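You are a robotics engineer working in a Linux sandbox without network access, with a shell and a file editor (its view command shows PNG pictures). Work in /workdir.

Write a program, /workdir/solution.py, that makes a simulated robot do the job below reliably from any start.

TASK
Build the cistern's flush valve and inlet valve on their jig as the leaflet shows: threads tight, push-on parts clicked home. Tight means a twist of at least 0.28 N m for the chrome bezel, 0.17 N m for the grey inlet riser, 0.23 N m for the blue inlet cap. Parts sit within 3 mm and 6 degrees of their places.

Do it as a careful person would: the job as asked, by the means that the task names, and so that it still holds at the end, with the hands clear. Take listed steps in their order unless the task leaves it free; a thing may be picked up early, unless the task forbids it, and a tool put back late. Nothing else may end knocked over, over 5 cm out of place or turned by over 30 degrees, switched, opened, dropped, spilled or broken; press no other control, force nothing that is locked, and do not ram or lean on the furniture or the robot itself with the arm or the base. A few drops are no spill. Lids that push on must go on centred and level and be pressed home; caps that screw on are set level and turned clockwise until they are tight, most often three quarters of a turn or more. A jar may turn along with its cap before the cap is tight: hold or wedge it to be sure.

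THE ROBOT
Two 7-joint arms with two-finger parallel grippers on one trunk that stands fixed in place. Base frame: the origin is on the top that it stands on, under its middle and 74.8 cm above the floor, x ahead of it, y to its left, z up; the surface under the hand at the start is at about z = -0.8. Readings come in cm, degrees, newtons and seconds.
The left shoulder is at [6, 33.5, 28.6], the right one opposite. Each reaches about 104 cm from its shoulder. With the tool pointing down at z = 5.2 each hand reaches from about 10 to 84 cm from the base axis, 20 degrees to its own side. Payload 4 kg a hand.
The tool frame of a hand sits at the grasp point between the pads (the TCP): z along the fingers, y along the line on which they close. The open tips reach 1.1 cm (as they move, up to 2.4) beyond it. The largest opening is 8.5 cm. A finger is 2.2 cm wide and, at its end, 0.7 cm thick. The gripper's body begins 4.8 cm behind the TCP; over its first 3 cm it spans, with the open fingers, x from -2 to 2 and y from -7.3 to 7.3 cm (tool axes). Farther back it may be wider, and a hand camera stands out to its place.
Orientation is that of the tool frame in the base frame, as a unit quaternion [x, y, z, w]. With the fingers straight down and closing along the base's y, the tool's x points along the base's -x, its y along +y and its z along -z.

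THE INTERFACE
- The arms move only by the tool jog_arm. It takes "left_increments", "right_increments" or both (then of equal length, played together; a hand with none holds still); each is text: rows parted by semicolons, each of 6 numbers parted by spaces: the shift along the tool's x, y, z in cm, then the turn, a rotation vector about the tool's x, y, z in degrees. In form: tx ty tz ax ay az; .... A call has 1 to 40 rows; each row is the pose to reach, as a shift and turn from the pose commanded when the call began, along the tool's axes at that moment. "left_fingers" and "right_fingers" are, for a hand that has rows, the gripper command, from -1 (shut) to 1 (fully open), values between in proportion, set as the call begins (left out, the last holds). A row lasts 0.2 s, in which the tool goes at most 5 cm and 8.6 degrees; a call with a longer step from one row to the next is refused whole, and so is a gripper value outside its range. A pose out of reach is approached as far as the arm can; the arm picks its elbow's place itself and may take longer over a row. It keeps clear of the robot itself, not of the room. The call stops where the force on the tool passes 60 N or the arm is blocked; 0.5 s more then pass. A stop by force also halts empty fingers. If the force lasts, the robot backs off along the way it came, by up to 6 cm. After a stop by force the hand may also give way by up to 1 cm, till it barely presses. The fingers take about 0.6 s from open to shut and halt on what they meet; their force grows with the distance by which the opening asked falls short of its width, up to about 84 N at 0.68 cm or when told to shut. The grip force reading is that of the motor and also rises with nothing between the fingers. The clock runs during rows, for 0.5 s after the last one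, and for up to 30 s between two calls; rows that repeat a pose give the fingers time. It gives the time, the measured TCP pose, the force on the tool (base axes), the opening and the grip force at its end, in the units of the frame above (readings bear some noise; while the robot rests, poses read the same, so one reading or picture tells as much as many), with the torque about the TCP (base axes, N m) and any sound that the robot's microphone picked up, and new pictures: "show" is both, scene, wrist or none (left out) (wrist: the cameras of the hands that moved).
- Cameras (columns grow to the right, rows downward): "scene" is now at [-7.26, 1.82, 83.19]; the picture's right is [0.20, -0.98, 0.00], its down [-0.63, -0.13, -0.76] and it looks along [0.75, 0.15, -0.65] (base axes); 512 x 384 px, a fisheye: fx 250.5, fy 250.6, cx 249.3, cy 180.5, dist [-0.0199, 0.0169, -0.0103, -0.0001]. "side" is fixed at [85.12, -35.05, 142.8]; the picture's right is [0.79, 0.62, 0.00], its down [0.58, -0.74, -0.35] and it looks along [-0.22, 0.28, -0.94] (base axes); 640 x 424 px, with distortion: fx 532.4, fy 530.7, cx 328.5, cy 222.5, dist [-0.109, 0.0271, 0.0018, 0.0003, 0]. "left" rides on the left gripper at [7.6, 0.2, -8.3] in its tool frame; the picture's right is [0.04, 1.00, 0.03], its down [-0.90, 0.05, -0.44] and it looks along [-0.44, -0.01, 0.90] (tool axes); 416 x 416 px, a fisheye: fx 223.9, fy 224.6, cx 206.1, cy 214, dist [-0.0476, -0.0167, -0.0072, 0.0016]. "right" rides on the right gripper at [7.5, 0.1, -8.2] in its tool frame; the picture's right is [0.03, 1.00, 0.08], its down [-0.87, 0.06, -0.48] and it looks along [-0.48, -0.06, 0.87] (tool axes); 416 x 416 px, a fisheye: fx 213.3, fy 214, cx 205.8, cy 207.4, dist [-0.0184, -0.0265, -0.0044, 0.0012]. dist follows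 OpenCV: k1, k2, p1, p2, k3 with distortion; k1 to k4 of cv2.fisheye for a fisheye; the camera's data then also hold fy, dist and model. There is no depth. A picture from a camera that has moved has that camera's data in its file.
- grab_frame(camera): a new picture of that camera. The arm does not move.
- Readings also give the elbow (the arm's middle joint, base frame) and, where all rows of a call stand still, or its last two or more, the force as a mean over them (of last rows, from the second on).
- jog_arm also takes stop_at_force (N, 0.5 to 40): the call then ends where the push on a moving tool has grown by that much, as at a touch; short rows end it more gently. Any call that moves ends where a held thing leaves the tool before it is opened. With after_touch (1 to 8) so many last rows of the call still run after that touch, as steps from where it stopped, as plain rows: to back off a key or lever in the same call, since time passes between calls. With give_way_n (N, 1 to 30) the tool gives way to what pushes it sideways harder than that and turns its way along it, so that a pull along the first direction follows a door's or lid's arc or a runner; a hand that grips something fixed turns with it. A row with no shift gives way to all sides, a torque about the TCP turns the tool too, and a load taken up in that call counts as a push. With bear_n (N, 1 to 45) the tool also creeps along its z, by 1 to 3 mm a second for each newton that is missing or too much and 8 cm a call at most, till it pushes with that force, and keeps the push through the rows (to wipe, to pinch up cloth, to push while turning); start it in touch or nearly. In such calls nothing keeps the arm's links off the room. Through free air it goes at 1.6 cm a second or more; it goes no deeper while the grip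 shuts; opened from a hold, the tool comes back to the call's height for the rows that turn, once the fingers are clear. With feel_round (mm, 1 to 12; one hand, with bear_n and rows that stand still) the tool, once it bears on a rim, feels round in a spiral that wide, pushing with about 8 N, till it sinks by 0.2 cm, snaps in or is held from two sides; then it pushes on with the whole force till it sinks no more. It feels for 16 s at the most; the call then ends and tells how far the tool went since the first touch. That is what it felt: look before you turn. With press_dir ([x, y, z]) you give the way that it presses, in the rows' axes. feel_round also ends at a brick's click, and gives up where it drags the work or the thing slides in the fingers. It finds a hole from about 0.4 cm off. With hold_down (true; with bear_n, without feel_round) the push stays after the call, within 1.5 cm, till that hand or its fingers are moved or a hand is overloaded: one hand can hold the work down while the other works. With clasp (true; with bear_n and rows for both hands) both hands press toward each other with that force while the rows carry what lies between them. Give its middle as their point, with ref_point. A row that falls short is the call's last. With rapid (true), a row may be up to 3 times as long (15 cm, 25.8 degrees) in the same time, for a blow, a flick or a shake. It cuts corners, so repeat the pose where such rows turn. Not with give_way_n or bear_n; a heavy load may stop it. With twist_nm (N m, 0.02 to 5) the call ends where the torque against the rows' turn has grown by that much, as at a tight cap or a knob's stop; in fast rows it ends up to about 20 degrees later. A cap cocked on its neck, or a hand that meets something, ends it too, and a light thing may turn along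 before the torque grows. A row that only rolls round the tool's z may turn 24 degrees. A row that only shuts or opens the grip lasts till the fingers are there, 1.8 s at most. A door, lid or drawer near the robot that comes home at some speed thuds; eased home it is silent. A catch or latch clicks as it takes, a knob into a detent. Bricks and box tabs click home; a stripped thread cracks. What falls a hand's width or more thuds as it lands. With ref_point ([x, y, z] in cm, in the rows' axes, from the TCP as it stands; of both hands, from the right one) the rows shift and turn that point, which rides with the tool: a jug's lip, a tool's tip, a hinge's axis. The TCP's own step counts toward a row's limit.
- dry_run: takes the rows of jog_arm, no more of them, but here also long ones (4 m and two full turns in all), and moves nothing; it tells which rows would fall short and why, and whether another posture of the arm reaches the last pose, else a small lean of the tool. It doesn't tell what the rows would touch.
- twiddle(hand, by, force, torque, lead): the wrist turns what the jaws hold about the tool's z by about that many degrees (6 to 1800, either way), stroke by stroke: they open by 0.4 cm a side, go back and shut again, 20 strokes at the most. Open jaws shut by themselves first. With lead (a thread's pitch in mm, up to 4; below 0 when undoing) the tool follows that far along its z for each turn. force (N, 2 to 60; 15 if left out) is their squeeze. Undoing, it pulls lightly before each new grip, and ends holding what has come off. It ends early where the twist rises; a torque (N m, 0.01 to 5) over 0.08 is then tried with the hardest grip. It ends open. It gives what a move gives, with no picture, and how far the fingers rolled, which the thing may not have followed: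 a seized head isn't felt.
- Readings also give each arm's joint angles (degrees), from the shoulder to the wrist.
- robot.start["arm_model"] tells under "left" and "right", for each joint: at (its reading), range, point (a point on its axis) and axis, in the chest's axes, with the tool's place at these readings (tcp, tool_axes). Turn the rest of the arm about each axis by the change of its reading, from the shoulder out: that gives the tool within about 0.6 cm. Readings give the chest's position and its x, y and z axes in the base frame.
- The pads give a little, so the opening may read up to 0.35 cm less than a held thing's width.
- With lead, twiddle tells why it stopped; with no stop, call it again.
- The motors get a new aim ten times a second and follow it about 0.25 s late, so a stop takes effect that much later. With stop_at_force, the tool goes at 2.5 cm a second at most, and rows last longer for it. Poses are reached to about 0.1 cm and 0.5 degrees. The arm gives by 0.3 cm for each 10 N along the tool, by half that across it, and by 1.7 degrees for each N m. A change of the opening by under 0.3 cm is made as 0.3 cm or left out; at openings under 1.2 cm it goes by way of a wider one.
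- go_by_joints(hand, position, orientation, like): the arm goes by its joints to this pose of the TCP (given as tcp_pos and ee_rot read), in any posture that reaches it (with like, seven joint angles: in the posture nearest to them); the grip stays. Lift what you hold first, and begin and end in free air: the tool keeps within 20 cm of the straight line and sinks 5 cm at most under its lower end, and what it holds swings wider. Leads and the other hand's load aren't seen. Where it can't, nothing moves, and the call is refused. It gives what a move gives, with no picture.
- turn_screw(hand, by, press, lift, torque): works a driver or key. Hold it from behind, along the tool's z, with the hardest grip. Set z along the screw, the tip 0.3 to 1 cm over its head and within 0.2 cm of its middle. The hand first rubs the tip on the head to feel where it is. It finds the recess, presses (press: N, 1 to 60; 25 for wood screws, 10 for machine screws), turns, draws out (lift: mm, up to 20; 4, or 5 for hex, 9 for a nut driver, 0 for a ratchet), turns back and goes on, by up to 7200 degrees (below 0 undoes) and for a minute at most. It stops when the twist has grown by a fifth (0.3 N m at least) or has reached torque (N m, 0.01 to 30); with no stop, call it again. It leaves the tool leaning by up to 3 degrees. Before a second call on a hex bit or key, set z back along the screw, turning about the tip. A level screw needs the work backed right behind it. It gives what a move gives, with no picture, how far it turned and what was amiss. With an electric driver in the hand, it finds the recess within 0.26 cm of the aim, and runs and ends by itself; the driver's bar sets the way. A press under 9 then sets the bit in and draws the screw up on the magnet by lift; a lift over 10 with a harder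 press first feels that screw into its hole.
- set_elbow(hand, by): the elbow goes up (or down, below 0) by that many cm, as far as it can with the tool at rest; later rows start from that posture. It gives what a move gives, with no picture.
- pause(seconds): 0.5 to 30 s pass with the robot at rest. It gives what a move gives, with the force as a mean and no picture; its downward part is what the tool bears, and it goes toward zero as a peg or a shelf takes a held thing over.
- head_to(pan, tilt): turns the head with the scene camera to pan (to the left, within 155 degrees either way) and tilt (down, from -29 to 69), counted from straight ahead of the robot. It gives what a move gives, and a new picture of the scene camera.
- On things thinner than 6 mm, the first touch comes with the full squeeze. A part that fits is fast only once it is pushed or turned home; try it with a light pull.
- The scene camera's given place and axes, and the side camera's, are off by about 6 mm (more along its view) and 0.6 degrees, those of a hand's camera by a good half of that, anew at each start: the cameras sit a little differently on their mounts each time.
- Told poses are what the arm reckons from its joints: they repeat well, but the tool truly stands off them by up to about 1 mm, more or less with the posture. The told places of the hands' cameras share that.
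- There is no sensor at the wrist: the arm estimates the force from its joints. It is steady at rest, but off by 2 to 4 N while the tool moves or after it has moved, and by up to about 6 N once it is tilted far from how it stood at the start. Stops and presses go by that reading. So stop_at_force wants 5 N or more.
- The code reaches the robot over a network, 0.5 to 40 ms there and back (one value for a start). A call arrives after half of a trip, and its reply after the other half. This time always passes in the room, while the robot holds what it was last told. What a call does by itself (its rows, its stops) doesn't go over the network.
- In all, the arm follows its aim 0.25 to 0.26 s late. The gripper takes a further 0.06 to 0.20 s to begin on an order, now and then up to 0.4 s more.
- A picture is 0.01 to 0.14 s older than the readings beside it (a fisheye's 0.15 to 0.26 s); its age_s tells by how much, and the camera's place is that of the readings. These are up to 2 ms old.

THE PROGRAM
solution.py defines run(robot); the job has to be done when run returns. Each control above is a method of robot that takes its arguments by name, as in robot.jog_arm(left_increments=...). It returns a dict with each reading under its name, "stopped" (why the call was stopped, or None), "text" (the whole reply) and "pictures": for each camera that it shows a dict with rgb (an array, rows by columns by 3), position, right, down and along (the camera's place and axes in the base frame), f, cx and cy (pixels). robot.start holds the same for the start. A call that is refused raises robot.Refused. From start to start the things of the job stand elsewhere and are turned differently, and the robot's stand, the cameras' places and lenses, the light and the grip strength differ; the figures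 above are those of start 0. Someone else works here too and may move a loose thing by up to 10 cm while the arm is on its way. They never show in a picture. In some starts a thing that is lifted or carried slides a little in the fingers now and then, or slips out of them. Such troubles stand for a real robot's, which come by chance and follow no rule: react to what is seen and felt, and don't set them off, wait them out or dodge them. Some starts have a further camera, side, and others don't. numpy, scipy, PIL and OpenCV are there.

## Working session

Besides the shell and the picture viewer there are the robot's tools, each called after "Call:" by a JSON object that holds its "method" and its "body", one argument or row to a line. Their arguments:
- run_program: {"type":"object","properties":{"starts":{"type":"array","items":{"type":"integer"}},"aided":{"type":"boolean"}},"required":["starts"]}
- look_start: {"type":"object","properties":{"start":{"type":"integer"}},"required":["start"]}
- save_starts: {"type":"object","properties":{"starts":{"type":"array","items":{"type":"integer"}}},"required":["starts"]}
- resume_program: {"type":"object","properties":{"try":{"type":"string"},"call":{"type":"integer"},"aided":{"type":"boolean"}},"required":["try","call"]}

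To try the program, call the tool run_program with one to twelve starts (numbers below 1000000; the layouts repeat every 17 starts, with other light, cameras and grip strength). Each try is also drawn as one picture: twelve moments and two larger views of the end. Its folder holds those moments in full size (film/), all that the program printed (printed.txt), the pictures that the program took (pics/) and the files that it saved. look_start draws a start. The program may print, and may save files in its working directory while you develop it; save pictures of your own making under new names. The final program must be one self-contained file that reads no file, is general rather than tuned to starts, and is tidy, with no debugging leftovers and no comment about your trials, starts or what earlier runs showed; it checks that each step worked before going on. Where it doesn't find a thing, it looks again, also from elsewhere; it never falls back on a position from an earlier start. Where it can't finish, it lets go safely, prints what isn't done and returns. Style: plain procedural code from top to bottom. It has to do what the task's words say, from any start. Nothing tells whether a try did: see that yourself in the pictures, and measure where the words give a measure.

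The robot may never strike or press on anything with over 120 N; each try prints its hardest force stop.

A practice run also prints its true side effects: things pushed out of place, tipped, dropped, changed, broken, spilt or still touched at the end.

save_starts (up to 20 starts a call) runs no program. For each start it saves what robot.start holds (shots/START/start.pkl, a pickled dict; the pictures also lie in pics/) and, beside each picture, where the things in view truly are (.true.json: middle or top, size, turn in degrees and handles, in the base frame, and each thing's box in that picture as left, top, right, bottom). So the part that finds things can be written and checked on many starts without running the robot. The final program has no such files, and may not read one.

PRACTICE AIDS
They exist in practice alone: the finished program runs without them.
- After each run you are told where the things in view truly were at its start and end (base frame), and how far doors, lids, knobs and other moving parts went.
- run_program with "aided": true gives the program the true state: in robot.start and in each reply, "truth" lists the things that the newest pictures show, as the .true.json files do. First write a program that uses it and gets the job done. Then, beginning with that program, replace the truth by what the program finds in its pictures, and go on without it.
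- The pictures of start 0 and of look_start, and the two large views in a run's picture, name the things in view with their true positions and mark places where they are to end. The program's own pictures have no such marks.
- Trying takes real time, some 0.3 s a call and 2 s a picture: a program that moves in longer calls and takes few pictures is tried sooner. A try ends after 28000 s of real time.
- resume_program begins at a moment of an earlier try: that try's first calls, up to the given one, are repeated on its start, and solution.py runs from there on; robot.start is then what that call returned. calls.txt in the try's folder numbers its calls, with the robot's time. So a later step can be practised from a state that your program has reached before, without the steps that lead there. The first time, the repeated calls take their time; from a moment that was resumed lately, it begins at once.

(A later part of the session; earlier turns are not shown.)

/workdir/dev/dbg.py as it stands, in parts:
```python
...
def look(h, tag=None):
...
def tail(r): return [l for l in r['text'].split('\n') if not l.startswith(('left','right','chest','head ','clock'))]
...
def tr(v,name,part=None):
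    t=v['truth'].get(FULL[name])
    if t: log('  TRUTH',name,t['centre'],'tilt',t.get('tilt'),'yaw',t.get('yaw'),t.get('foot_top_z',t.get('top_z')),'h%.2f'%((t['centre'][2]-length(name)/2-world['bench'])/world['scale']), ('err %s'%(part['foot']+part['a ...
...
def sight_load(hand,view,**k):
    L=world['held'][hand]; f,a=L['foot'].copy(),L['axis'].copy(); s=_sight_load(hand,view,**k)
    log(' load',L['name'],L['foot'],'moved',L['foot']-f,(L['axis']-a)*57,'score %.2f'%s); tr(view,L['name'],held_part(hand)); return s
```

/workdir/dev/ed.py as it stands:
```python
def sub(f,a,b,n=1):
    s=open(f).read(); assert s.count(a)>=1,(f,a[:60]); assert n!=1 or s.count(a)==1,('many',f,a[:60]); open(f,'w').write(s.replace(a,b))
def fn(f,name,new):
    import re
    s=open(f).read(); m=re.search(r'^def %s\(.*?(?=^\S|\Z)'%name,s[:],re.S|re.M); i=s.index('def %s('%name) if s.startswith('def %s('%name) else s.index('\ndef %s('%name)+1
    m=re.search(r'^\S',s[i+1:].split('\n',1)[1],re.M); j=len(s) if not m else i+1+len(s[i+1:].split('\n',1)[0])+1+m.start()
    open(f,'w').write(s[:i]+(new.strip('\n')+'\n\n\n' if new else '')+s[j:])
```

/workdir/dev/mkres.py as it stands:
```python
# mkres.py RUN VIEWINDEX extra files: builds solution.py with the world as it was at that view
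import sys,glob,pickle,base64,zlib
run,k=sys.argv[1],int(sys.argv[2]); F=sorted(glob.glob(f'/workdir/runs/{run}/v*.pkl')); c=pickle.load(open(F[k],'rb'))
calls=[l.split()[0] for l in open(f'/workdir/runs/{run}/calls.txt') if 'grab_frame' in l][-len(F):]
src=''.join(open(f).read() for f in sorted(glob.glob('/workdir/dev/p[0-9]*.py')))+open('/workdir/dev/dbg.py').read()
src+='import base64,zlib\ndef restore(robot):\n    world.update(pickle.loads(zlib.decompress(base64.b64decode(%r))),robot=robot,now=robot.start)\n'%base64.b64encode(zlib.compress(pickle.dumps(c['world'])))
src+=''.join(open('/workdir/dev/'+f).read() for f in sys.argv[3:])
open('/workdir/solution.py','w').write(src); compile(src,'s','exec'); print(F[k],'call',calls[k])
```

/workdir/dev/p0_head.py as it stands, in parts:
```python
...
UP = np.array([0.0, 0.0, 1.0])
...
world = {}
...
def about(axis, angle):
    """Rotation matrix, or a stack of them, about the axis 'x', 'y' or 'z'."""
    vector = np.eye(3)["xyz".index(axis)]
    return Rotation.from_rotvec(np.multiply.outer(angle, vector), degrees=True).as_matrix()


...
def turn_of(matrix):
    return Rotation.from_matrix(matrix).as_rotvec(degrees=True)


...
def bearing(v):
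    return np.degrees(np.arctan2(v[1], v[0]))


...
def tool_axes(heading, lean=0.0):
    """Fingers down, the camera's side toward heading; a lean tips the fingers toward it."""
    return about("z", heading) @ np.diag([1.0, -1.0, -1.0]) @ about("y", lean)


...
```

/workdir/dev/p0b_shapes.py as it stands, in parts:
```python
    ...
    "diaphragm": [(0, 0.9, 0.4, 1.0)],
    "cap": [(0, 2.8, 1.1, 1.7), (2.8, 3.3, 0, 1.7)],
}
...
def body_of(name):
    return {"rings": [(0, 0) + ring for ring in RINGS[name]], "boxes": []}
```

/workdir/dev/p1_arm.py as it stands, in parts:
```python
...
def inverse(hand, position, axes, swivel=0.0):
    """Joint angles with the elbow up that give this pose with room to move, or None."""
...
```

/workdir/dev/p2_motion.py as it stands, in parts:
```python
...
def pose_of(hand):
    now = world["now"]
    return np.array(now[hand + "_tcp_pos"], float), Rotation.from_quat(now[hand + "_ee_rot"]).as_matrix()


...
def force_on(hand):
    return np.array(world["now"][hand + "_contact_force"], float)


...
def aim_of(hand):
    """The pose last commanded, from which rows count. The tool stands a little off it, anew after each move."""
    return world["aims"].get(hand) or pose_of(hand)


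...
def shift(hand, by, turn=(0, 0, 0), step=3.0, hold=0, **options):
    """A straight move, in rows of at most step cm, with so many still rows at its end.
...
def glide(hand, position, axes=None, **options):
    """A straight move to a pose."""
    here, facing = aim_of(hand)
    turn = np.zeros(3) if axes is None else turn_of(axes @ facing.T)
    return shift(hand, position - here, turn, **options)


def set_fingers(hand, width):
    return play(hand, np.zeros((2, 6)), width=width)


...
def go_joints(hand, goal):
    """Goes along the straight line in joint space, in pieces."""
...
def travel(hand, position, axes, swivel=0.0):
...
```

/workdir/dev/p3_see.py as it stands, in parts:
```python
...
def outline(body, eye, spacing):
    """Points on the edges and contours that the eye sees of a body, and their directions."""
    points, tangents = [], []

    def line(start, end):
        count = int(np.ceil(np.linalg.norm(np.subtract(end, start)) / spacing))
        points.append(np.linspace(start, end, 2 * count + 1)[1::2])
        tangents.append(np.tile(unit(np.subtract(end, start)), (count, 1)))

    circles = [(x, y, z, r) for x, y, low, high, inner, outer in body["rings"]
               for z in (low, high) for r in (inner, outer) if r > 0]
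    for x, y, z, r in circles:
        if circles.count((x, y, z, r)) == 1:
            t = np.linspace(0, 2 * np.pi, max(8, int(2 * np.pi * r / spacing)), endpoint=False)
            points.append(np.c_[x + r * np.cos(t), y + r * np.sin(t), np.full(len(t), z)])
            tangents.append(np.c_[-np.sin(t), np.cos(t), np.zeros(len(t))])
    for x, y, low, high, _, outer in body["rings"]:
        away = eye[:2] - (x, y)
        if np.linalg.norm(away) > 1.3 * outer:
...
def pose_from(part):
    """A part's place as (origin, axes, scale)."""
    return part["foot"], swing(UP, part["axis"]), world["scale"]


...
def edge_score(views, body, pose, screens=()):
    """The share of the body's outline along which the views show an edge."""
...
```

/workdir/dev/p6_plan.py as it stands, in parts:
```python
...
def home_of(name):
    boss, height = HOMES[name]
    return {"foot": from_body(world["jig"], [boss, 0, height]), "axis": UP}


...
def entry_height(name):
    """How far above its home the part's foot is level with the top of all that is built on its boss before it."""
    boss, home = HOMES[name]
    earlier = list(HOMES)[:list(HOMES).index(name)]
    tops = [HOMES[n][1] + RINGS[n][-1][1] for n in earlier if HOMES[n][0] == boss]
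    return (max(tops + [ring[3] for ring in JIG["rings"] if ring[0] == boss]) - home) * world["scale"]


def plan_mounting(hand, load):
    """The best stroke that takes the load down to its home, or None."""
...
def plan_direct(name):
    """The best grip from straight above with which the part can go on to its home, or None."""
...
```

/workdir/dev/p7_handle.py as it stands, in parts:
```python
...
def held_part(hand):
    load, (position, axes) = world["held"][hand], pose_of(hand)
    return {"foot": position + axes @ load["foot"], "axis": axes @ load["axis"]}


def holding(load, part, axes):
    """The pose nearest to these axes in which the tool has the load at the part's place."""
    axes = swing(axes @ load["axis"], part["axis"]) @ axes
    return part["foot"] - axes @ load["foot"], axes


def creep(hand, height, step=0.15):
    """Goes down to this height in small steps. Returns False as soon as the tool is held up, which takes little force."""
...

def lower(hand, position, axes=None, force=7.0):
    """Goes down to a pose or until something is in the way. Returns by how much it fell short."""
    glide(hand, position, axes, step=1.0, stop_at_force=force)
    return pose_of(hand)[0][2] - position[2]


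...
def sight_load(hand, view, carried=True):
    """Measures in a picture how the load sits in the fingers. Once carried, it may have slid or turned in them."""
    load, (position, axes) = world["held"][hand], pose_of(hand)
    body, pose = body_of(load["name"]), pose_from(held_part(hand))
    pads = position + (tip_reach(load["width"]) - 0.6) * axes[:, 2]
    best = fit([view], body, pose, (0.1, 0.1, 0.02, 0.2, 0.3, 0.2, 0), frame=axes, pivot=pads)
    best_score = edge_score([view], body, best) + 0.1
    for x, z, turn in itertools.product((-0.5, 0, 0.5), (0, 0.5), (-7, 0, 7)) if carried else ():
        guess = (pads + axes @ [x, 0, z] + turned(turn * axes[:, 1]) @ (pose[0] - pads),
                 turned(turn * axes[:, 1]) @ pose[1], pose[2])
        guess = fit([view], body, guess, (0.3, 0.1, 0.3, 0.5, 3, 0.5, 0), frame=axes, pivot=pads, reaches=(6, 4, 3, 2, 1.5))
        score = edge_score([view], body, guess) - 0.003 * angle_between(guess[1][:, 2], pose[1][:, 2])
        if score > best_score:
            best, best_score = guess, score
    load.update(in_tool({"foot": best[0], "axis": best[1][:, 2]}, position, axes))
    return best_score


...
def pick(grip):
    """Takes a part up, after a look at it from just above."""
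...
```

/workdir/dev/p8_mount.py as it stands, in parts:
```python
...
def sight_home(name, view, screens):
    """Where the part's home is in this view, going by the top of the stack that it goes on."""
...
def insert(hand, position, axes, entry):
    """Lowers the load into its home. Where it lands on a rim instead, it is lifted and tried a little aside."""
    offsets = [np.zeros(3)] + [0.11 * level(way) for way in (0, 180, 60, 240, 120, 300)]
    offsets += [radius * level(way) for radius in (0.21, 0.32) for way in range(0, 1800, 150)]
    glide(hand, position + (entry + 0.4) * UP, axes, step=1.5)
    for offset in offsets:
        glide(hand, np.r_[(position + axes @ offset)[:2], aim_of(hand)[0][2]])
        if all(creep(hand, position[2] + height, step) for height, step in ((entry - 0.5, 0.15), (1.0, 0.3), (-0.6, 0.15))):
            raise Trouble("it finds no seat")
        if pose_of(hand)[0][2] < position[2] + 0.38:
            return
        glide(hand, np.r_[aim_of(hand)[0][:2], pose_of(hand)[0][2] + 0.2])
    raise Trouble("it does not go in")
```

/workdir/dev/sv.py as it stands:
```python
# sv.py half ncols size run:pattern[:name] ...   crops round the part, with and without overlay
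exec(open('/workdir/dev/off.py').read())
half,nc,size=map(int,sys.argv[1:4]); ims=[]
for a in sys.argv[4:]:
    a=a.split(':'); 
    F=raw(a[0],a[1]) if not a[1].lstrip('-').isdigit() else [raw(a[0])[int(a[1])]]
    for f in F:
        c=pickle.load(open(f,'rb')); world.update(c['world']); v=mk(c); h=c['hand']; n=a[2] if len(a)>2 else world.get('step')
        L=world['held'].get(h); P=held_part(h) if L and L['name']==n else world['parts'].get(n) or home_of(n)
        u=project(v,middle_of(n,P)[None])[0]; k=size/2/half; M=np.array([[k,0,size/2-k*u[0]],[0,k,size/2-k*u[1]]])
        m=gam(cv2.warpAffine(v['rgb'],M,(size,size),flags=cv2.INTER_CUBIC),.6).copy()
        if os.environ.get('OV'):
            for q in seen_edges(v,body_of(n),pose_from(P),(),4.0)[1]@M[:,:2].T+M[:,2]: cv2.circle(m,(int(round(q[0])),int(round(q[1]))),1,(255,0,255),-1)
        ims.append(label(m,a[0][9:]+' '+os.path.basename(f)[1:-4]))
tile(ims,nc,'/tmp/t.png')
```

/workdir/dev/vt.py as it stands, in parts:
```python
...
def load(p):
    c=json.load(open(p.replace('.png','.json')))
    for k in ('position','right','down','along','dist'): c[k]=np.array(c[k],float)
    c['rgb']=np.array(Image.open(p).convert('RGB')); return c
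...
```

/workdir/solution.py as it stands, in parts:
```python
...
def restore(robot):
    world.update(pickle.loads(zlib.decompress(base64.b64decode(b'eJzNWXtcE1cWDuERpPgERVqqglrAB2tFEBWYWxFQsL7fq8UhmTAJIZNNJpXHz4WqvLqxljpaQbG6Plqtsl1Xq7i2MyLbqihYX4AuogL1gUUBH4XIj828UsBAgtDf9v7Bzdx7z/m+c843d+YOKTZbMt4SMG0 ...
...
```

```bash
cd /workdir/runs; grep -n -e HEARD -e TRUTH -e insert -e ' load' 022_start3/log.txt | cut -c1-190; sed -n '/insert/,$p' 022_start3/log.txt | grep -v insert | head -8 | cut -c1-170
```

```text
8:  TRUTH bezel [25.2, 4.9, 0.8] tilt 0 yaw -18.0 [-0.3, 1.9] h0.07 err [ 0.11  0.08 -0.07]
13: load bezel [-0.03  0.02  2.66] moved [-0.05  0.02 -0.  ] [-0.1  -0.02  0.  ] score 0.68
14:  TRUTH bezel [25.3, 4.9, 0.8] tilt 0 yaw -18.0 [-0.3, 1.9] h0.07 err [ 0.06  0.03 -0.07]
20: load bezel [-0.02  0.04  2.65] moved [ 0.01  0.02 -0.01] [ 0.13 -0.01 -0.  ] score 0.58
21:  TRUTH bezel [33.7, -2.8, 20.3] tilt 0 yaw 79.0 [19.2, 21.4] h19.78 err [ 0.08  0.07 -0.01]
22:   glide<insert t604 r [33.75 -2.81 19.21] d[ 0.01 -0.    1.14] F [-1.1 -0.3  2.1] Tz0.06 w 5.28 67.9 e[ 1 -1 -5]  
23:   glide<insert t605 r [33.73 -2.77 19.28] d[-0.01  0.04  1.21] F [-1.1 -0.3  2.1] Tz0.06 w 5.28 67.7 e[-1  3  2]  
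24:   creep<<genexpr><insert t606 r [33.74 -2.76 19.1 ] d[-0.    0.05  1.03] F [-0.7 -0.2  1.9] Tz0.15 w 5.28 68.1 e[ 0  4 -1]  
25:   creep<<genexpr><insert t607 r [33.72 -2.81 18.92] d[-0.02 -0.    0.85] F [-0.4 -0.6  2.4] Tz0.11 w 5.28 67.8 e[-2 -1 -4]  
26:   creep<<genexpr><insert t607 r [33.7  -2.81 18.8 ] d[-0.04 -0.    0.73] F [-0.6 -0.2  3. ] Tz0.03 w 5.28 67.7 e[-4 -1 -1]  
27:   creep<<genexpr><insert t608 r [33.75 -2.76 18.71] d[0.01 0.05 0.64] F [-0.5 -0.7  4.3] Tz0.04 w 5.28 67.8 e[1 4 5]  
28:   creep<<genexpr><insert t609 r [33.75 -2.77 18.45] d[0.01 0.04 0.38] F [ 0.1 -0.4  3.5] Tz0.09 w 5.28 67.9 e[ 1  3 -6]  
29:   creep<<genexpr><insert t610 r [33.78 -2.77 18.36] d[0.04 0.04 0.29] F [-0.1 -0.2  3.7] Tz0.12 w 5.28 67.6 e[4 3 0]  
30:   creep<<genexpr><insert t610 r [33.78 -2.78 18.19] d[0.04 0.03 0.12] F [-0.6 -1.3  2.5] Tz0.13 w 5.28 68.1 e[ 4  2 -2]  HEARD pop
31:   creep<<genexpr><insert t611 r [33.81 -2.76 18.18] d[0.07 0.05 0.11] F [-0.4 -1.2  5.6] Tz0.16 w 5.28 68.2 e[ 7  4 12]  
32:   creep<<genexpr><insert t612 r [33.83 -2.74 18.18] d[0.08 0.06 0.11] F [-0.7 -1.9 10. ] Tz0.14 w 5.28 67.9 e[ 9  6 27]  
34:  TRUTH bezel [33.7, -2.8, 16.6] tilt 0 yaw 79.0 [15.5, 17.7] h16.04 err [0.14 0.1  0.02]
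86:  TRUTH bezel [33.8, -2.8, 16.6] tilt 0 yaw 121.0 [15.5, 17.7] h16.04 err [ 0.02  0.14 -0.09]
   wait<look<_run_code t613 r [33.82 -2.74 18.18] d[0.08 0.06 0.11] F [-0.7 -1.9 10.1] Tz0.14 w 5.28 68.2 e[ 8  6 27]  
  TRUTH bezel [33.7, -2.8, 16.6] tilt 0 yaw 79.0 [15.5, 17.7] h16.04 err [0.14 0.1  0.02]
   _run_code t614 r [33.82 -2.74 18.18] d[0.08 0.06 0.11] F [-0.6 -2.3 14. ] Tz0.13 w 5.28 68.0 e[ 8  6 57]  
   _run_code t615 r [33.82 -2.74 18.17] d[0.1  0.06 0.1 ] F [-0.2 -2.9 14.4] Tz0.27 w 5.28 68.5 e[11  2 56]  
   _run_code t616 r [33.81 -2.74 18.16] d[0.1  0.04 0.09] F [ 0.5 -4.8 13.3] Tz0.26 w 5.28 67.5 e[12 -2 55]  
   _run_code t618 r [33.78 -2.74 18.14] d[0.07 0.02 0.07] F [ 0.1 -4.2 13.8] Tz-0.01 w 5.28 67.6 e[ 8 -7 53]  
   _run_code t619 r [33.78 -2.69 18.14] d[0.07 0.05 0.07] F [-1.6 -3.8 13.5] Tz0.14 w 5.28 68.3 e[ 6 -7 53]  
   _run_code t620 r [33.78 -2.64 18.15] d[0.06 0.08 0.08] F [-1.6 -3.6 13.3] Tz0.09 w 5.28 68.2 e[ 3 -5 54]  
```

```bash
cd /workdir/dev; cat > e9.py <<'E'
def run(robot):
  restore(robot); world['parts']['tower']=home_of('tower'); world['mounted'].append('tower'); del world['goal']
  for name in ('bezel','riser','cap'):
    world['step']=name; g=plan_direct(name); pick(g); hand=g['hand']; load=world['held'][hand]
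    down=plan_mounting(hand,load); q=inverse(hand,down['position'],down['axes'])
    axes=about('z',160-q[6])@down['axes']; position,axes=holding(load,home_of(name),axes)
    travel(hand,position+(down['rise']+1)*UP,axes)
    v=look(hand); sight_load(hand,v)
    home=sight_home(name,v,[(body_of(name),pose_from(held_part(hand)))]); world['goal']=home['foot']; print('\n',name,home['foot']-home_of(name)['foot'])
    position,axes=holding(load,home,axes)
    if name=='bezel':
        glide(hand,position+1.2*UP,axes); print(creep(hand,position[2]+0.4)); world['held'].clear(); r=set_fingers(hand,load['width']+0.6); print(tail(r))
        glide(hand,np.r_[home['foot'][:2],position[2]+0.1]); f=force_on(hand); r=set_fingers(hand,load['width']-1); print(tail(r),force_on(hand)-f)
    else:
        insert(hand,position+0.2*UP,axes,entry_height(name)); world['held'].clear()
    print('in at',pose_of(hand)[0]-position); tr(look(hand),name); shift(hand,-0.3*UP); T0=world['now'][hand+'_ft_torque'][2]; a=0; slow=False
    while a<640:
        d=3 if slow else 20 if a<200 else 8; a+=d; p,R=aim_of(hand); q=inverse(hand,p,R)
        if q[6]-d<-160:
            set_fingers(hand,load['width']+0.8); go_joints(hand,q+[0,0,0,0,0,0,300]); glide(hand,p+0.4*UP); set_fingers(hand,load['width']-1); glide(hand,p); print('regrip',end=' '); q[6]+=300
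        go_joints(hand,q-[0,0,0,0,0,0,d]); r=world['now']; T=r[hand+'_ft_torque'][2]-T0; lagz=turn_of(pose_of(hand)[1]@aim_of(hand)[1].T)[2]
        print('%d T%.2f L%.1f z%.2f F%d'%(a,T,lagz,pose_of(hand)[0][2]-position[2],force_on(hand)[2]),tail(r) or '',end='|'); slow|=T>.28 or lagz>.5
        if T>1.6 or lagz>4 or 'crack' in str(r.get('heard')): break
        if slow:
            world['n']=world.get('n',0)+1
            if world['n']>14: break
    world['n']=0; T=world['now'][hand+'_ft_torque'][2]; r=set_fingers(hand,load['width']+1); print('released',T-r[hand+'_ft_torque'][2]); shift(hand,5*UP); tr(look(hand),name)
    world['parts'][name]=home_of(name); world['mounted'].append(name)
E
python3 mkres.py 019_start3 53 e9.py
```

```text
/workdir/runs/019_start3/v053_H-tower.pkl call 334
```

Call:
{"method": "resume_program", "body": {
  "try": "019_start3",
  "call": 334,
  "aided": true
}}

```text
start 3: the program crashed; ended at 1054 s after 402 calls; force stops 0; side effects: cw inlet cap is still touched; picture: runs/023_start3/film.png
truly, at the start (base frame, cm): black base gasket middle [17.8, -11.6, 0.1]; red flush seal middle [45.9, -4.0, 0.1]; white overflow tube middle [25.3, -14.4, 4.8], turned -117.0 degrees; blue float middle [58.7, 18.3, 1.5], turned 134.0 degrees; green centre button middle [30.0, -9.8, 2.9], turned 168.0 degrees; black float cup middle [23.6, 31.7, 1.7], turned -77.0 degrees; yellow inlet filter middle [53.5, -32.0, 1.3], turned -53.0 degrees; orange diaphragm middle [23.0, -16.4, 0.1], turned 75.0 degrees; grey valve seat middle [20.0, -1.5, 1.9], turned -162.0 degrees; white valve tower middle [43.0, 37.1, 2.6], turned -46.0 degrees; chrome bezel middle [25.2, 4.9, 0.8], turned -18.0 degrees; teal ring button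 middle [13.2, 8.8, 0.4], turned 30.0 degrees; grey inlet riser middle [44.3, -29.3, 8.2], turned -90.0 degrees; blue inlet cap middle [47.1, -45.8, 1.3], turned 73.0 degrees; leaflet middle [59.7, -7.6, 12.2], turned -95.0 degrees
truly, at the end (base frame, cm): black base gasket middle [34.0, -2.8, 3.4]; white overflow tube middle [33.8, -2.8, 9.1], turned -40.0 degrees; blue float middle [33.8, -2.7, 7.7], turned 38.0 degrees; green centre button middle [30.0, -9.8, 2.9], turned 168.0 degrees; black float cup middle [23.6, 31.7, 1.7], turned -77.0 degrees; yellow inlet filter middle [53.5, -32.0, 1.3], turned -53.0 degrees; orange diaphragm middle [23.0, -16.4, 0.1], turned 75.0 degrees; grey valve seat middle [33.7, -2.8, 3.2], turned -127.0 degrees; white valve tower middle [33.7, -2.7, 10.5], turned -24.0 degrees; chrome bezel middle [33.7, -2.7, 16.4], turned 170.0 degrees; teal ring button middle [13.2, 8.8, 0.4], turned 30.0 degrees; grey inlet riser middle [33.8, -12.2, 8.4], turned 174.0 degrees; blue inlet cap middle [33.6, -12.3, 16.7], turned -51.0 degrees; leaflet middle [59.7, -7.6, 12.2], turned -95.0 degrees
.2 z0.13 F8 |regrip 624 T0.08 L0.3 z0.22 F9 |632 T0.10 L0.5 z0.25 F10 |640 T-0.16 L0.3 z0.24 F10 |released 0.03

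 riser [ 0.01 -0.01 -0.  ]
in at [-0.06  0.03  0.43]
20 T-0.12 L-0.1 z0.42 F10 |40 T0.11 L-0.1 z0.41 F9 |60 T-0.10 L-0.1 z0.40 F11 |80 T-0.01 L0.1 z0.39 F11 |100 T-0.14 L0.1 z0.38 F7 |120 T0.06 L0.1 z0.38 F10 |140 T-0.08 L0.2 z0.37 F11 |160 T-0.09 L-0.2 z0.36 F10 |180 T-0.07 L0.2 z0.35 F9 |200 T-0.11 L-0.1 z0.34 F9 |208 T-0.20 L-0.1 z0.33 F9 |216 T0.08 L-0.1 z0.34 F8 |224 T-0.03 L0.1 z0.33 F7 |232 T0.08 L0.3 z0.33 F7 |240 T-0.01 L0.0 z0.33 F7 |248 T-0.04 L0.1 z0.32 F8 |256 T-0.27 L-0.1 z0.32 F9 |264 T-0.10 L0.2 z0.31 F8 |272 T-0.04 L-0.2 z0.30 F9 |280 T-0.09 L-0.2 z0.29 F9 |288 T-0.17 L0.0 z0.29 F10 |296 T-0.06 L0.1 z0.28 F9 |304 T-0.11 L-0.0 z0.28 F9 |312 T-0.04 L-0.0 z0.28 F8 |320 T-0.07 L-0.1 z0.25 F8 |regrip 328 T-0.06 L0.2 z0.41 F9 |336 T-0.06 L0.0 z0.41 F10 |344 T-0.05 L-0.1 z0.40 F10 |352 T-0.13 L0.1 z0.39 F10 |360 T-0.02 L0.0 z0.39 F10 |368 T-0.01 L0.1 z0.38 F10 |376 T-0.02 L0.1 z0.38 F10 |384 T-0.10 L0.1 z0.37 F11 |392 T-0.15 L0.2 z0.37 F11 |400 T-0.01 L-0.2 z0.34 F9 |408 T0.01 L0.3 z0.34 F11 |416 T-0.13 L0.2 z0.33 F11 |424 T-0.02 L0.2 z0.33 F8 |432 T-0.21 L0.1 z0.32 F8 |440 T-0.09 L0.1 z0.32 F8 |448 T-0.16 L0.1 z0.31 F9 |456 T-0.13 L0.2 z0.31 F9 |464 T-0.19 L0.2 z0.30 F7 |472 T-0.02 L-0.2 z0.30 F9 |480 T-0.18 L0.2 z0.30 F8 |488 T-0.10 L0.1 z0.30 F8 |496 T0.01 L0.0 z0.29 F7 |504 T-0.14 L0.0 z0.29 F7 |512 T-0.13 L-0.3 z0.29 F8 |520 T-0.21 L-0.1 z0.27 F8 |528 T-0.15 L0.1 z0.27 F8 |536 T-0.21 L0.1 z0.27 F9 |544 T-0.29 L-0.2 z0.26 F9 |552 T-0.02 L0.2 z0.26 F9 |560 T-0.13 L0.0 z0.25 F8 |568 T-0.05 L0.2 z0.25 F8 |576 T-0.01 L0.2 z0.24 F9 |584 T-0.05 L0.2 z0.24 F8 |592 T-0.18 L0.2 z0.24 F7 |600 T-0.04 L0.1 z0.23 F7 |608 T0.08 L0.1 z0.23 F8 |616 T-0.09 L-0.1 z0.22 F8 |regrip 624 T0.02 L0.0 z0.42 F10 |632 T-0.10 L-0.2 z0.42 F10 |640 T-0.18 L0.2 z0.41 F10 |released 0.12000000000000001

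 cap [0.   0.05 0.  ]
Traceback (most recent call last):
  File "solution.py", line 1636, in run
    insert(hand,position+0.2*UP,axes,entry_height(name)); world['held'].clear()
    ~~~~~~^^^^^^^^^^^^^^^^^^^^^^^^^^^^^^^^^^^^^^^^^^^^^^
  File "solution.py", line 1572, in insert
    raise Trouble("it does not go in")
<run_path>.Trouble: it does not go in
```

```bash
cd /workdir/runs; head -n 8 023_start3/printed.txt | cut -c1-2600 | sed 's/ F[0-9]* |/|/g'; grep -n -e HEARD -e TRUTH 023_start3/log.txt | cut -c1-170; tail -n 4 023_start3/log.txt | cut -c1-170
```

```text
 bezel [-0.04 -0.04 -0.  ]
True
[]
[] [-0.3  0.2  0.7]
in at [0.07 0.08 0.11]
20 T0.12 L0.2 z0.10|40 T-0.09 L0.3 z0.09|60 T0.14 L0.1 z0.09|80 T0.00 L0.3 z0.08|100 T-0.09 L-0.0 z0.08|120 T0.00 L-0.0 z0.07|140 T-0.04 L0.0 z0.06|160 T0.09 L0.0 z0.05|180 T0.10 L0.1 z0.03 F4 ['heard: pop']|200 T0.03 L0.1 z0.02|208 T-0.10 L0.3 z0.01|216 T0.05 L0.3 z0.01|224 T0.09 L0.2 z0.01|232 T-0.04 L0.3 z0.01|240 T0.06 L0.3 z-0.00|248 T0.10 L0.1 z-0.00|256 T-0.03 L0.2 z0.01|264 T-0.09 L0.0 z-0.00|272 T0.11 L0.2 z-0.01|280 T0.03 L0.1 z-0.00|288 T-0.05 L0.4 z-0.02|296 T0.01 L-0.1 z-0.01|304 T0.13 L0.4 z-0.02|312 T-0.13 L0.0 z-0.02|320 T0.05 L0.1 z-0.02|regrip 328 T-0.04 L0.4 z0.25|336 T0.08 L0.0 z0.25|344 T0.07 L0.2 z0.24|352 T0.01 L0.2 z0.24|360 T0.07 L0.1 z0.24|368 T0.04 L0.1 z0.23|376 T0.07 L0.1 z0.23|384 T0.01 L0.3 z0.23|392 T0.05 L0.1 z0.22|400 T-0.01 L-0.0 z0.22|408 T0.21 L0.1 z0.22|416 T0.19 L-0.1 z0.21|424 T0.07 L0.1 z0.21|432 T-0.09 L0.0 z0.21|440 T0.15 L0.1 z0.20|448 T-0.06 L0.3 z0.20|456 T0.10 L0.1 z0.20|464 T0.12 L0.3 z0.19|472 T0.12 L0.4 z0.19|480 T-0.03 L0.0 z0.19|488 T0.05 L0.3 z0.18|496 T0.02 L-0.0 z0.18|504 T0.00 L0.2 z0.18|512 T-0.02 L0.1 z0.17|520 T0.20 L-0.0 z0.17|528 T-0.05 L0.2 z0.17|536 T0.10 L0.0 z0.16|544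 T-0.02 L0.4 z0.16|552 T0.05 L0.2 z0.16|560 T-0.01 L0.3 z0.15|568 T0.03 L0.1 z0.15|576 T0.01 L0.3 z0.15|584 T0.08 L0.0 z0.14|592 T0.05 L-0.0 z0.14|600 T0.00 L0.2 z0.14|608 T-0.01 L0.3 z0.13|616 T0.10 L0.2 z0.13|regrip 624 T0.08 L0.3 z0.22|632 T0.10 L0.5 z0.25|640 T-0.16 L0.3 z0.24|released 0.03

8:  TRUTH bezel [25.2, 4.9, 0.8] tilt 0 yaw -18.0 [-0.3, 1.9] h0.07 err [ 0.13  0.08 -0.07]
14:  TRUTH bezel [25.3, 4.9, 0.8] tilt 0 yaw -18.0 [-0.3, 1.9] h0.07 err [ 0.08  0.04 -0.06]
21:  TRUTH bezel [33.7, -2.8, 20.3] tilt 0 yaw 89.0 [19.2, 21.4] h19.78 err [ 0.09  0.08 -0.  ]
33:  TRUTH bezel [33.8, -2.8, 16.7] tilt 0 yaw 89.0 [15.6, 17.8] h16.14 
43:   go_joints<_run_code<_run_m t630 r [33.78 -2.73 18.06]  F [ 0.1 -0.8  4.7] Tz0.19 w 5.28 67.4 e[ 3  7 23]  HEARD pop
60:   set_fingers<_run_code t650 r [33.78 -2.74 18.01]  F [ 0.4 -0.3  2.2] Tz0.12 w 6.12 0.2 e[ 3  6 18]  HEARD snap
117:  TRUTH bezel [33.7, -2.7, 16.4] tilt 0 yaw 170.0 [15.3, 17.5] h15.84 
122:  TRUTH riser [44.3, -29.3, 8.2] tilt 0 yaw -90.0 [1.7, 14.7] h2.05 err [ 0.1  -0.05  0.04]
128:  TRUTH riser [44.3, -29.3, 8.2] tilt 0 yaw -90.0 [1.7, 14.8] h2.05 err [ 0.11 -0.1   0.04]
134:  TRUTH riser [33.8, -12.2, 12.4] tilt 0 yaw 97.0 [5.9, 19.0] h6.30 err [0.07 0.04 0.07]
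148:  TRUTH riser [33.8, -12.2, 8.7] tilt 0 yaw 96.0 [2.2, 15.2] h2.55 
232:  TRUTH riser [33.8, -12.2, 8.4] tilt 0 yaw 174.0 [1.8, 14.9] h2.25 
238:  TRUTH cap [47.1, -45.8, 1.3] tilt 0 yaw 73.0 [-0.3, 2.9] h0.02 err [ 0.07 -0.16 -0.03]
244:  TRUTH cap [47.0, -45.9, 1.3] tilt 0 yaw 73.0 [-0.3, 3.0] h0.02 err [ 0.2  -0.13 -0.04]
250:  TRUTH cap [33.9, -12.1, 21.3] tilt 0 yaw -51.0 [19.6, 22.9] h20.24 err [ 0.29  0.06 -0.38]
   creep<<genexpr><insert t1052 r [ 33.63 -12.34  18.38] d[-0.01 -0.15  0.93] F [-0.9 -0.4  2.9] Tz0.10 w 3.32 66.6 e[-31  -7   7]  
   creep<<genexpr><insert t1053 r [ 33.66 -12.32  18.21] d[ 0.02 -0.13  0.76] F [-0.4 -0.7  3.6] Tz-0.01 w 3.32 66.6 e[-28  -5   5]  
   creep<<genexpr><insert t1054 r [ 33.69 -12.3   18.16] d[ 0.07 -0.1   0.71] F [2.1 0.2 4.9] Tz0.14 w 3.32 67.3 e[-25  -3  15]  
   glide<insert t1054 r [ 33.6  -12.33  18.4 ] d[-0.04 -0.14  0.95] F [-0.1 -1.2  2.1] Tz0.08 w 3.32 66.6 e[-34  -6   4]  
```

```bash
cd /workdir/runs; sed -n '236,275p' 023_start3/log.txt | grep -v go_joints | cut -c1-150 | sed 's/creep<<genexpr><insert/c/; s/ w 3.32 6....//'; awk 'NR>275 && NR%14==0' 023_start3/log.txt | cut -c1-150 | sed 's/creep<<genexpr><insert/c/; s/ w 3.32 6....//'; cd ../dev; OV=1 python3 sv.py 80 4 330 023_start3:*cap 023_start3:runcode-riser 023_start3:pick-riser
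```

```text
   wait<look<pick t917 r [ 47.21 -45.83   9.21]  F [0.9 0.2 1.6] Tz0.00 w 5.19 0.0 e[ 2  2 -2]  
 sight cap [-0.02 -0.11 -0.01] [0. 0. 1.] score 0.78
  TRUTH cap [47.1, -45.8, 1.3] tilt 0 yaw 73.0 [-0.3, 2.9] h0.02 err [ 0.07 -0.16 -0.03]
   glide<pick t918 r [ 47.15 -46.01   7.23]  F [0.6 0.6 2.5] Tz0.07 w 5.19 0.2 e[-2 -5  0]  
   glide<lower<pick t920 r [ 47.12 -45.96   2.98]  F [-0.3 -0.3  3.8] Tz-0.09 w 5.19 0.1 e[-5  0  2]  
   set_fingers<pick t922 r [ 47.12 -45.96   3.01]  F [-0.5 -0.4  4.3] Tz-0.08e[-5  0  5]  
   wait<look<pick t923 r [ 47.12 -45.96   3.01] d[ 13.32 -33.81  -2.12] F [-0.5 -0.4  4.3] Tz-0.06e[-5  0  5]  
 load cap [0.11 0.01 3.38] moved [0.07 0.01 0.  ] [-0.01  0.    0.  ] score 0.58
  TRUTH cap [47.0, -45.9, 1.3] tilt 0 yaw 73.0 [-0.3, 3.0] h0.02 err [ 0.2  -0.13 -0.04]
   pick t924 r [ 47.17 -45.98   9.26] d[ 13.42 -33.88   4.13] F [-0.4 -0.1 -0.7] Tz0.01e[ 0 -2  3]  
   wait<look<_run_code t936 r [ 33.95 -12.15  22.92] d[ 0.03 -0.01 17.79] F [ 0.7 -1.   0.4] Tz0.05e[ 3 -2 -5]  
 load cap [-0.31  0.04  3.63] moved [-0.41  0.03  0.25] [1.66 0.05 0.02] score 0.79
  TRUTH cap [33.9, -12.1, 21.3] tilt 0 yaw -51.0 [19.6, 22.9] h20.24 err [ 0.29  0.06 -0.38]
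   glide<insert t937 r [ 33.64 -12.19  20.88] d[ 0.01 -0.    3.43] F [-0.7 -0.1  1.8] Tz0.20e[1 1 6]  
   glide<insert t938 r [ 33.61 -12.17  20.83] d[-0.03  0.02  3.38] F [-0.7 -0.2  1.8] Tz0.23e[-2  3  1]  
   c t938 r [ 33.62 -12.17  20.72] d[-0.02  0.02  3.27] F [-0.6  0.5  2.1] Tz0.18e[-1  3  5]  
   c t939 r [ 33.6  -12.18  20.49] d[-0.04  0.01  3.04] F [0.  0.1 2.4] Tz0.11e[-3  2 -3]  
   c t940 r [ 33.62 -12.18  20.38] d[-0.02  0.01  2.93] F [-0.4 -0.1  2. ] Tz0.09e[-1  2  1]  
   c t941 r [ 33.61 -12.19  20.27] d[-0.03 -0.    2.82] F [-0.1 -0.7  2.7] Tz0.18e[-2  1  5]  
   c t942 r [ 33.6  -12.17  20.02] d[-0.04  0.02  2.57] F [-0.3 -0.8  2.8] Tz0.02e[-3  3 -5]  
   c t942 r [ 33.6 -12.2  19.9] d[-0.04 -0.01  2.45] F [-0.5 -0.5  2.9] Tz0.12e[-3  0 -2]  
   c t943 r [ 33.61 -12.19  19.57] d[-0.03 -0.    2.12] F [-0.5 -1.2  3.4] Tz0.15e[-2  1 -5]  
   c t944 r [ 33.59 -12.19  19.34] d[-0.05 -0.    1.89] F [-0.2 -1.5  3.2] Tz0.05e[-4  1  2]  
   c t944 r [ 33.59 -12.19  19.04] d[-0.04 -0.    1.59] F [-0.4 -1.8  2.8] Tz-0.03e[-4  1  2]  
   c t945 r [ 33.59 -12.17  18.68] d[-0.05  0.02  1.23] F [-1.  -1.8  3.3] Tz0.05e[-4  3 -4]  
   c t946 r [ 33.6  -12.17  18.7 ] d[-0.03  0.02  1.25] F [-1.  -1.8  3.4] Tz0.04e[-3  3  5]  
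   c t947 r [ 33.6  -12.18  18.48] d[-0.04  0.01  1.03] F [-1.  -1.6  3. ] Tz0.06e[-3  2 -2]  
   c t947 r [ 33.59 -12.16  18.36] d[-0.05  0.03  0.91] F [-1.4 -1.4  2.7] Tz0.08e[-4  4  1]  
   c t948 r [ 33.59 -12.16  18.25] d[-0.05  0.03  0.8 ] F [-1.2 -1.8  2.5] Tz0.12e[-4  4  5]  
   c t949 r [ 33.64 -12.16  18.11] d[0.02 0.04 0.66] F [ 0.1 -1.9  4.2] Tz0.07e[1 4 6]  
   c t950 r [ 33.65 -12.16  18.09] d[0.04 0.04 0.64] F [ 0.9 -1.6  6.4] Tz0.09e[ 2  4 19]  
   glide<insert t950 r [ 33.54 -12.23  18.3 ] d[-0.09 -0.04  0.85] F [-0.1 -1.8  1.5] Tz-0.06e[-9 -3  1]  
   glide<insert t951 r [ 33.43 -12.24  18.28] d[-0.2  -0.05  0.83] F [ 0.4 -1.6  1.4] Tz-0.05e[-10  -1  -1]  
   c t952 r [ 33.46 -12.21  18.25] d[-0.17 -0.02  0.8 ] F [ 0.2 -1.9  3.7] Tz-0.02e[-7  2 11]  
   c t952 r [ 33.47 -12.2   18.25] d[-0.15 -0.01  0.8 ] F [-0.4 -2.4  6.9] Tz-0.02e[-6  3 26]  
   glide<insert t953 r [ 33.47 -12.24  18.46] d[-0.16 -0.05  1.01] F [-0.6 -2.3  0.8] Tz0.14e[-6 -1  1]  
   glide<insert t954 r [ 33.69 -12.15  18.42] d[0.06 0.04 0.97] F [-1.7 -2.7  0.9] Tz0.00e[-5  2 -3]  
   c t955 r [ 33.67 -12.13  18.29] d[0.04 0.06 0.84] F [-1.  -2.6  1.4] Tz0.07e[-7  4 -1]  
   glide<insert t958 r [ 33.49 -12.13  18.25] d[-0.14  0.06  0.8 ] F [-0.5 -1.   0.6] Tz0.12e[-6 -1  1]  
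   c t969 r [ 33.5  -12.28  18.26] d[-0.12 -0.09  0.81] F [-0.5  1.8  1.9] Tz0.07e[-11   3   6]  
   glide<insert t979 r [ 33.43 -12.46  18.28] d[-0.19 -0.27  0.83] F [0.6 1.8 0.7] Tz0.03e[-15  -6   4]  
   glide<insert t989 r [ 33.23 -12.16  18.33] d[-0.4   0.03  0.88] F [ 0.  -0.5  0.4] Tz0.08e[-20  -1   3]  
   c t999 r [ 33.48 -12.03  18.33] d[-0.15  0.16  0.88] F [-1.3 -1.3  0. ] Tz0.26e[-20  -3   4]  
   glide<insert t1010 r [ 33.66 -12.34  18.45] d[ 0.03 -0.15  1.  ] F [-0.4  0.2  1. ] Tz0.01e[-18  -9   1]  
   glide<insert t1020 r [ 33.6  -12.05  18.37] d[-0.03  0.14  0.92] F [0.4 0.5 1.4] Tz-0.03e[-25  -8   3]  
   glide<insert t1030 r [ 33.64 -12.53  18.45] d[ 0.01 -0.34  1.  ] F [-0.1  0.5 -1.2] Tz0.01e[-22 -11   3]  
   glide<insert t1040 r [ 33.41 -11.94  18.5 ] d[-0.22  0.25  1.05] F [ 0.3 -1.8  0.8] Tz0.02e[-30  -5   5]  
   glide<insert t1051 r [ 33.05 -12.04  18.53] d[-0.59  0.15  1.08] F [ 0.2 -0.9  2.4] Tz0.03e[-35  -6   7]  
```

View /tmp/t.png

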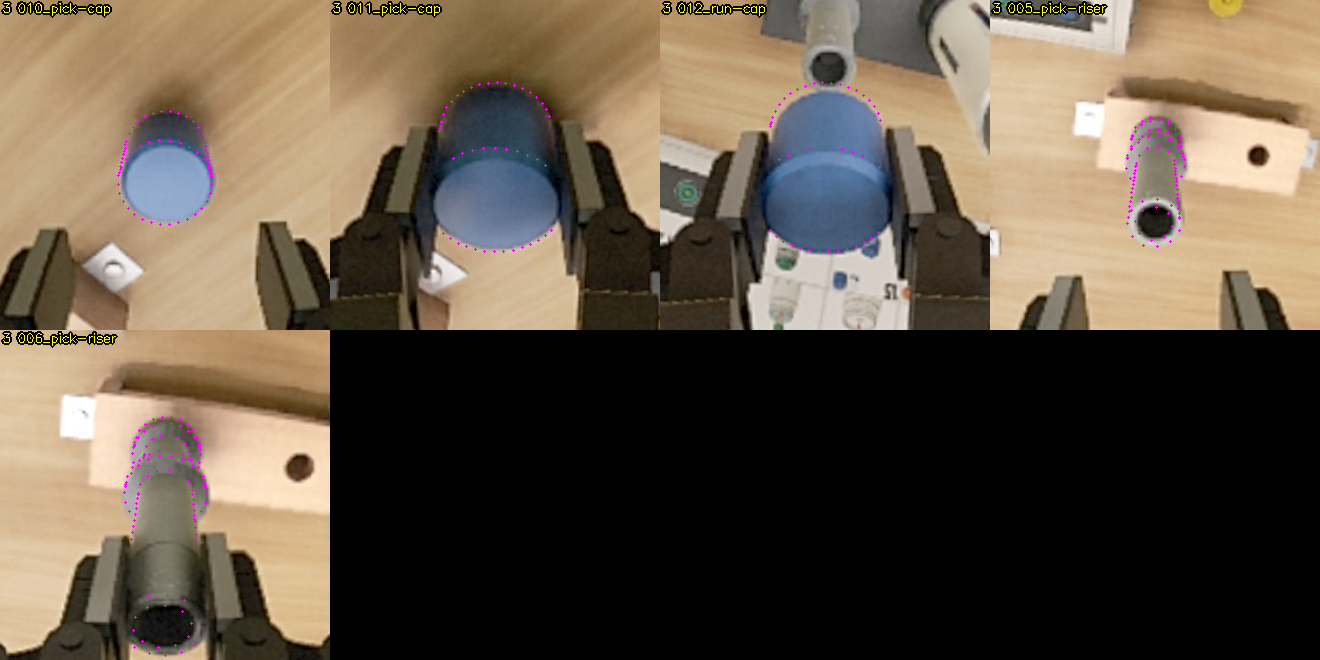

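```bash
cd /workdir/dev; python3 - <<'E'
from ed import *
sub('p0b_shapes.py','(2.8, 3.3, 0, 1.7)]','(2.8, 3.1, 0, 1.7), (3.1, 3.3, 0, 1.56)]')
sub('p3_see.py','''    circles = [(x, y, z, r) for x, y, low, high, inner, outer in body["rings"]
               for z in (low, high) for r in (inner, outer) if r > 0]''','''    # The thinnest rings stand for bevels, which have no edge at their foot.
    circles = [(x, y, z, r) for x, y, low, high, inner, outer in body["rings"]
               for z in (low, high)[high - low < 0.25:] for r in (inner, outer) if r > 0]''')
sub('p7_handle.py','edge_score([view], body, best) + 0.1\n','edge_score([view], body, best)\n')
sub('p7_handle.py','score = edge_score([view], body, guess) - 0.003','score = 0.72 * edge_score([view], body, guess) - 0.002')
sub('p7_handle.py','def lower(','''def back_off(hand, height):
    """Goes straight up to this height. A touch shifts the arm's aim, so it is taken afresh from the readings."""
    shift(hand, (height - aim_of(hand)[0][2]) * UP, step=1.5)
    world["aims"][hand] = None


def lower(''')
sub('p8_mount.py','glide(hand, np.r_[aim_of(hand)[0][:2], pose_of(hand)[0][2] + 0.2])','back_off(hand, pose_of(hand)[0][2] + 0.2)')
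E
cat > e9.py <<'E'
def run(robot):
  restore(robot); world['parts']['tower']=home_of('tower'); world['mounted'].append('tower'); del world['goal']
  for name in ('bezel','riser','cap'):
    world['step']=name; g=plan_direct(name); pick(g); hand=g['hand']; load=world['held'][hand]
    down=plan_mounting(hand,load); q=inverse(hand,down['position'],down['axes'])
    axes=about('z',75-q[6])@down['axes']; position,axes=holding(load,home_of(name),axes)
    travel(hand,position+(down['rise']+1)*UP,axes)
    v=look(hand); sight_load(hand,v)
    home=sight_home(name,v,[(body_of(name),pose_from(held_part(hand)))]); world['goal']=home['foot']; print('\n',name,home['foot']-home_of(name)['foot'])
    position,axes=holding(load,home,axes)
    if name=='bezel':
        glide(hand,position+1.2*UP,axes); print(creep(hand,position[2]+0.4)); world['held'].clear(); r=set_fingers(hand,load['width']+0.6); print(tail(r))
        glide(hand,np.r_[home['foot'][:2],position[2]+0.1]); f=force_on(hand); r=set_fingers(hand,load['width']-1); print(tail(r),force_on(hand)-f)
    else:
        insert(hand,position+0.3*UP,axes,entry_height(name)); world['held'].clear()
    print('in at',pose_of(hand)[0]-position); tr(look(hand),name); shift(hand,-1.0*UP); T0=world['now'][hand+'_ft_torque'][2]; a=0; n=0
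    while a<1100:
        d=3 if n else 50 if a<600 else 8; a+=d; p,R=aim_of(hand); q=inverse(hand,p,R)
        if q[6]-d<-80 and not n:
            back_off(hand,pose_of(hand)[0][2]); set_fingers(hand,load['width']+0.8); p,R=aim_of(hand); q=inverse(hand,p,tool_axes(bearing(R[:,0]))); q[6]=75; go_joints(hand,q); f=force_on(hand); r=set_fingers(hand,load['width']-1); print('regrip',(force_on(hand)-f)@R,tail(r),end=' '); shift(hand,-1.0*UP); q=inverse(hand,*aim_of(hand))
        go_joints(hand,q-[0,0,0,0,0,0,d]); r=world['now']; T=r[hand+'_ft_torque'][2]-T0; lagz=turn_of(pose_of(hand)[1]@aim_of(hand)[1].T)[2]
        n+=bool(n) or T>.3 or lagz>.8
        if n or tail(r) or a%100<8: print('%d T%.2f L%.1f z%.2f'%(a,T,lagz,pose_of(hand)[0][2]-position[2]),tail(r) or '',end='|')
        if T>1.9 or lagz>5 or 'crack' in str(r.get('heard')) or n>22: break
    T=world['now'][hand+'_ft_torque'][2]; r=set_fingers(hand,load['width']+1); print('released',T-r[hand+'_ft_torque'][2]); shift(hand,6*UP); tr(look(hand),name)
    world['parts'][name]=home_of(name); world['mounted'].append(name)
E
python3 mkres.py 019_start3 53 e9.py
```

```text
/workdir/runs/019_start3/v053_H-tower.pkl call 334
```

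Call:
{"method": "resume_program", "body": {
  "try": "019_start3",
  "call": 334,
  "aided": true
}}

```text
start 3: the program ran to its end; ended at 1288 s after 468 calls; force stops 0; side effects: none; picture: runs/024_start3/film.png
truly, at the start (base frame, cm): black base gasket middle [17.8, -11.6, 0.1]; red flush seal middle [45.9, -4.0, 0.1]; white overflow tube middle [25.3, -14.4, 4.8], turned -117.0 degrees; blue float middle [58.7, 18.3, 1.5], turned 134.0 degrees; green centre button middle [30.0, -9.8, 2.9], turned 168.0 degrees; black float cup middle [23.6, 31.7, 1.7], turned -77.0 degrees; yellow inlet filter middle [53.5, -32.0, 1.3], turned -53.0 degrees; orange diaphragm middle [23.0, -16.4, 0.1], turned 75.0 degrees; grey valve seat middle [20.0, -1.5, 1.9], turned -162.0 degrees; white valve tower middle [43.0, 37.1, 2.6], turned -46.0 degrees; chrome bezel middle [25.2, 4.9, 0.8], turned -18.0 degrees; teal ring button middle [13.2, 8.8, 0.4], turned 30.0 degrees; grey inlet riser middle [44.3, -29.3, 8.2], turned -90.0 degrees; blue inlet cap middle [47.1, -45.8, 1.3], turned 73.0 degrees; leaflet middle [59.7, -7.6, 12.2], turned -95.0 degrees
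truly, at the end (base frame, cm): black base gasket middle [34.0, -2.8, 3.4]; white overflow tube middle [33.8, -2.8, 9.1], turned -41.0 degrees; green centre button middle [30.0, -9.8, 2.9], turned 168.0 degrees; black float cup middle [23.6, 31.7, 1.7], turned -77.0 degrees; yellow inlet filter middle [53.5, -32.0, 1.3], turned -53.0 degrees; orange diaphragm middle [23.0, -16.4, 0.1], turned 75.0 degrees; grey valve seat middle [33.7, -2.8, 3.2], turned -127.0 degrees; white valve tower middle [33.7, -2.7, 10.5], turned -16.0 degrees; chrome bezel middle [33.7, -2.7, 16.2], turned -18.0 degrees; teal ring button middle [13.2, 8.8, 0.4], turned 30.0 degrees; grey inlet riser middle [33.8, -12.2, 8.2], turned 141.0 degrees; blue inlet cap middle [33.8, -12.2, 15.4], turned -162.0 degrees; leaflet middle [59.7, -7.6, 12.2], turned -95.0 degrees

 bezel [ 0.02  0.04 -0.  ]
False
[]
[] [-0.7 -0.4  0.9]
in at [ 0.   -0.02  0.12]
100 T0.04 L0.1 z0.06 |regrip [-1.3   1.81 -2.01] [] 200 T0.15 L0.3 z0.06 |300 T0.19 L0.2 z0.02 |regrip [-0.09  0.05 -0.1 ] [] 400 T0.03 L-0.0 z0.01 |regrip [-0.25  0.81  0.3 ] [] 500 T0.09 L0.1 z-0.01 |600 T0.09 L-0.1 z-0.05 |regrip [-0.53  0.28 -0.6 ] [] 704 T0.11 L0.3 z-0.08 |regrip [-0.01 -0.22 -0.1 ] [] 800 T0.22 L0.4 z-0.09 |904 T0.01 L0.1 z-0.14 |regrip [-0.14 -0.04 -0.1 ] [] 1000 T0.05 L-0.0 z-0.21 |regrip [-0.15  0.56 -2.7 ] [] 1104 T0.02 L0.1 z-0.20 |released 0.19

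 riser [ 0.    0.01 -0.  ]
in at [0.03 0.03 0.42]
100 T-0.04 L0.2 z0.37 |regrip [ 0.27 -0.47 -0.3 ] [] 200 T-0.11 L0.3 z0.33 |300 T-0.01 L0.3 z0.28 |regrip [ 0.45 -2.01  0.11] [] 400 T-0.10 L-0.2 z0.22 |regrip [-0.31  0.25 -0.2 ] [] 500 T-0.09 L0.0 z0.14 |600 T-0.03 L0.1 z0.08 |regrip [-0.06 -0.08 -0.4 ] [] 704 T0.00 L0.0 z0.02 |regrip [ 0.15 -0.13  0.1 ] [] 800 T0.08 L0.4 z-0.06 |904 T-0.08 L0.1 z-0.10 |regrip [ 0.18 -0.41  0.  ] [] 952 T1.10 L2.3 z-0.15 |955 T1.31 L2.7 z-0.15 |958 T1.30 L3.2 z-0.15 |961 T1.62 L3.2 z-0.16 |964 T1.46 L3.0 z-0.19 |967 T1.35 L2.9 z-0.20 |970 T1.14 L2.6 z-0.20 |973 T1.00 L2.3 z-0.20 |976 T0.90 L2.6 z-0.20 |979 T1.28 L2.6 z-0.20 |982 T1.34 L3.2 z-0.20 |985 T1.52 L3.1 z-0.21 |988 T1.39 L3.2 z-0.22 |991 T1.42 L2.7 z-0.23 |994 T1.32 L2.8 z-0.23 |997 T1.29 L2.7 z-0.24 |1000 T1.21 L2.8 z-0.25 |1003 T1.32 L2.9 z-0.25 |1006 T1.36 L3.0 z-0.25 |1009 T1.33 L2.6 z-0.25 |1012 T1.26 L2.6 z-0.26 |1015 T1.25 L2.7 z-0.30 |1018 T1.40 L2.7 z-0.31 |released 1.52

 cap [ 0.05  0.08 -0.  ]
in at [ 0.04 -0.11  0.31]
100 T-0.12 L0.4 z0.26 |regrip [ 0.36 -0.67 -0.4 ] [] 200 T-0.09 L0.0 z0.24 |300 T-0.18 L0.0 z0.20 |regrip [-0.17  0.26 -0.3 ] [] 400 T-0.04 L-0.1 z0.11 |regrip [-0.16  0.12 -0.3 ] [] 500 T0.11 L0.2 z0.03 |600 T-0.01 L0.1 z-0.02 |regrip [-0.06 -0.08  0.  ] [] 704 T-0.14 L0.3 z-0.06 |regrip [ 0.23  0.59 -0.  ] [] 800 T-0.02 L0.0 z-0.14 |904 T0.03 L0.2 z-0.18 |regrip [-0.78  0.   -0.5 ] [] 1000 T-0.02 L0.3 z-0.21 |regrip [ 0.32 -0.4  -0.3 ] [] 1104 T-0.09 L0.2 z-0.26 |released -0.1
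```

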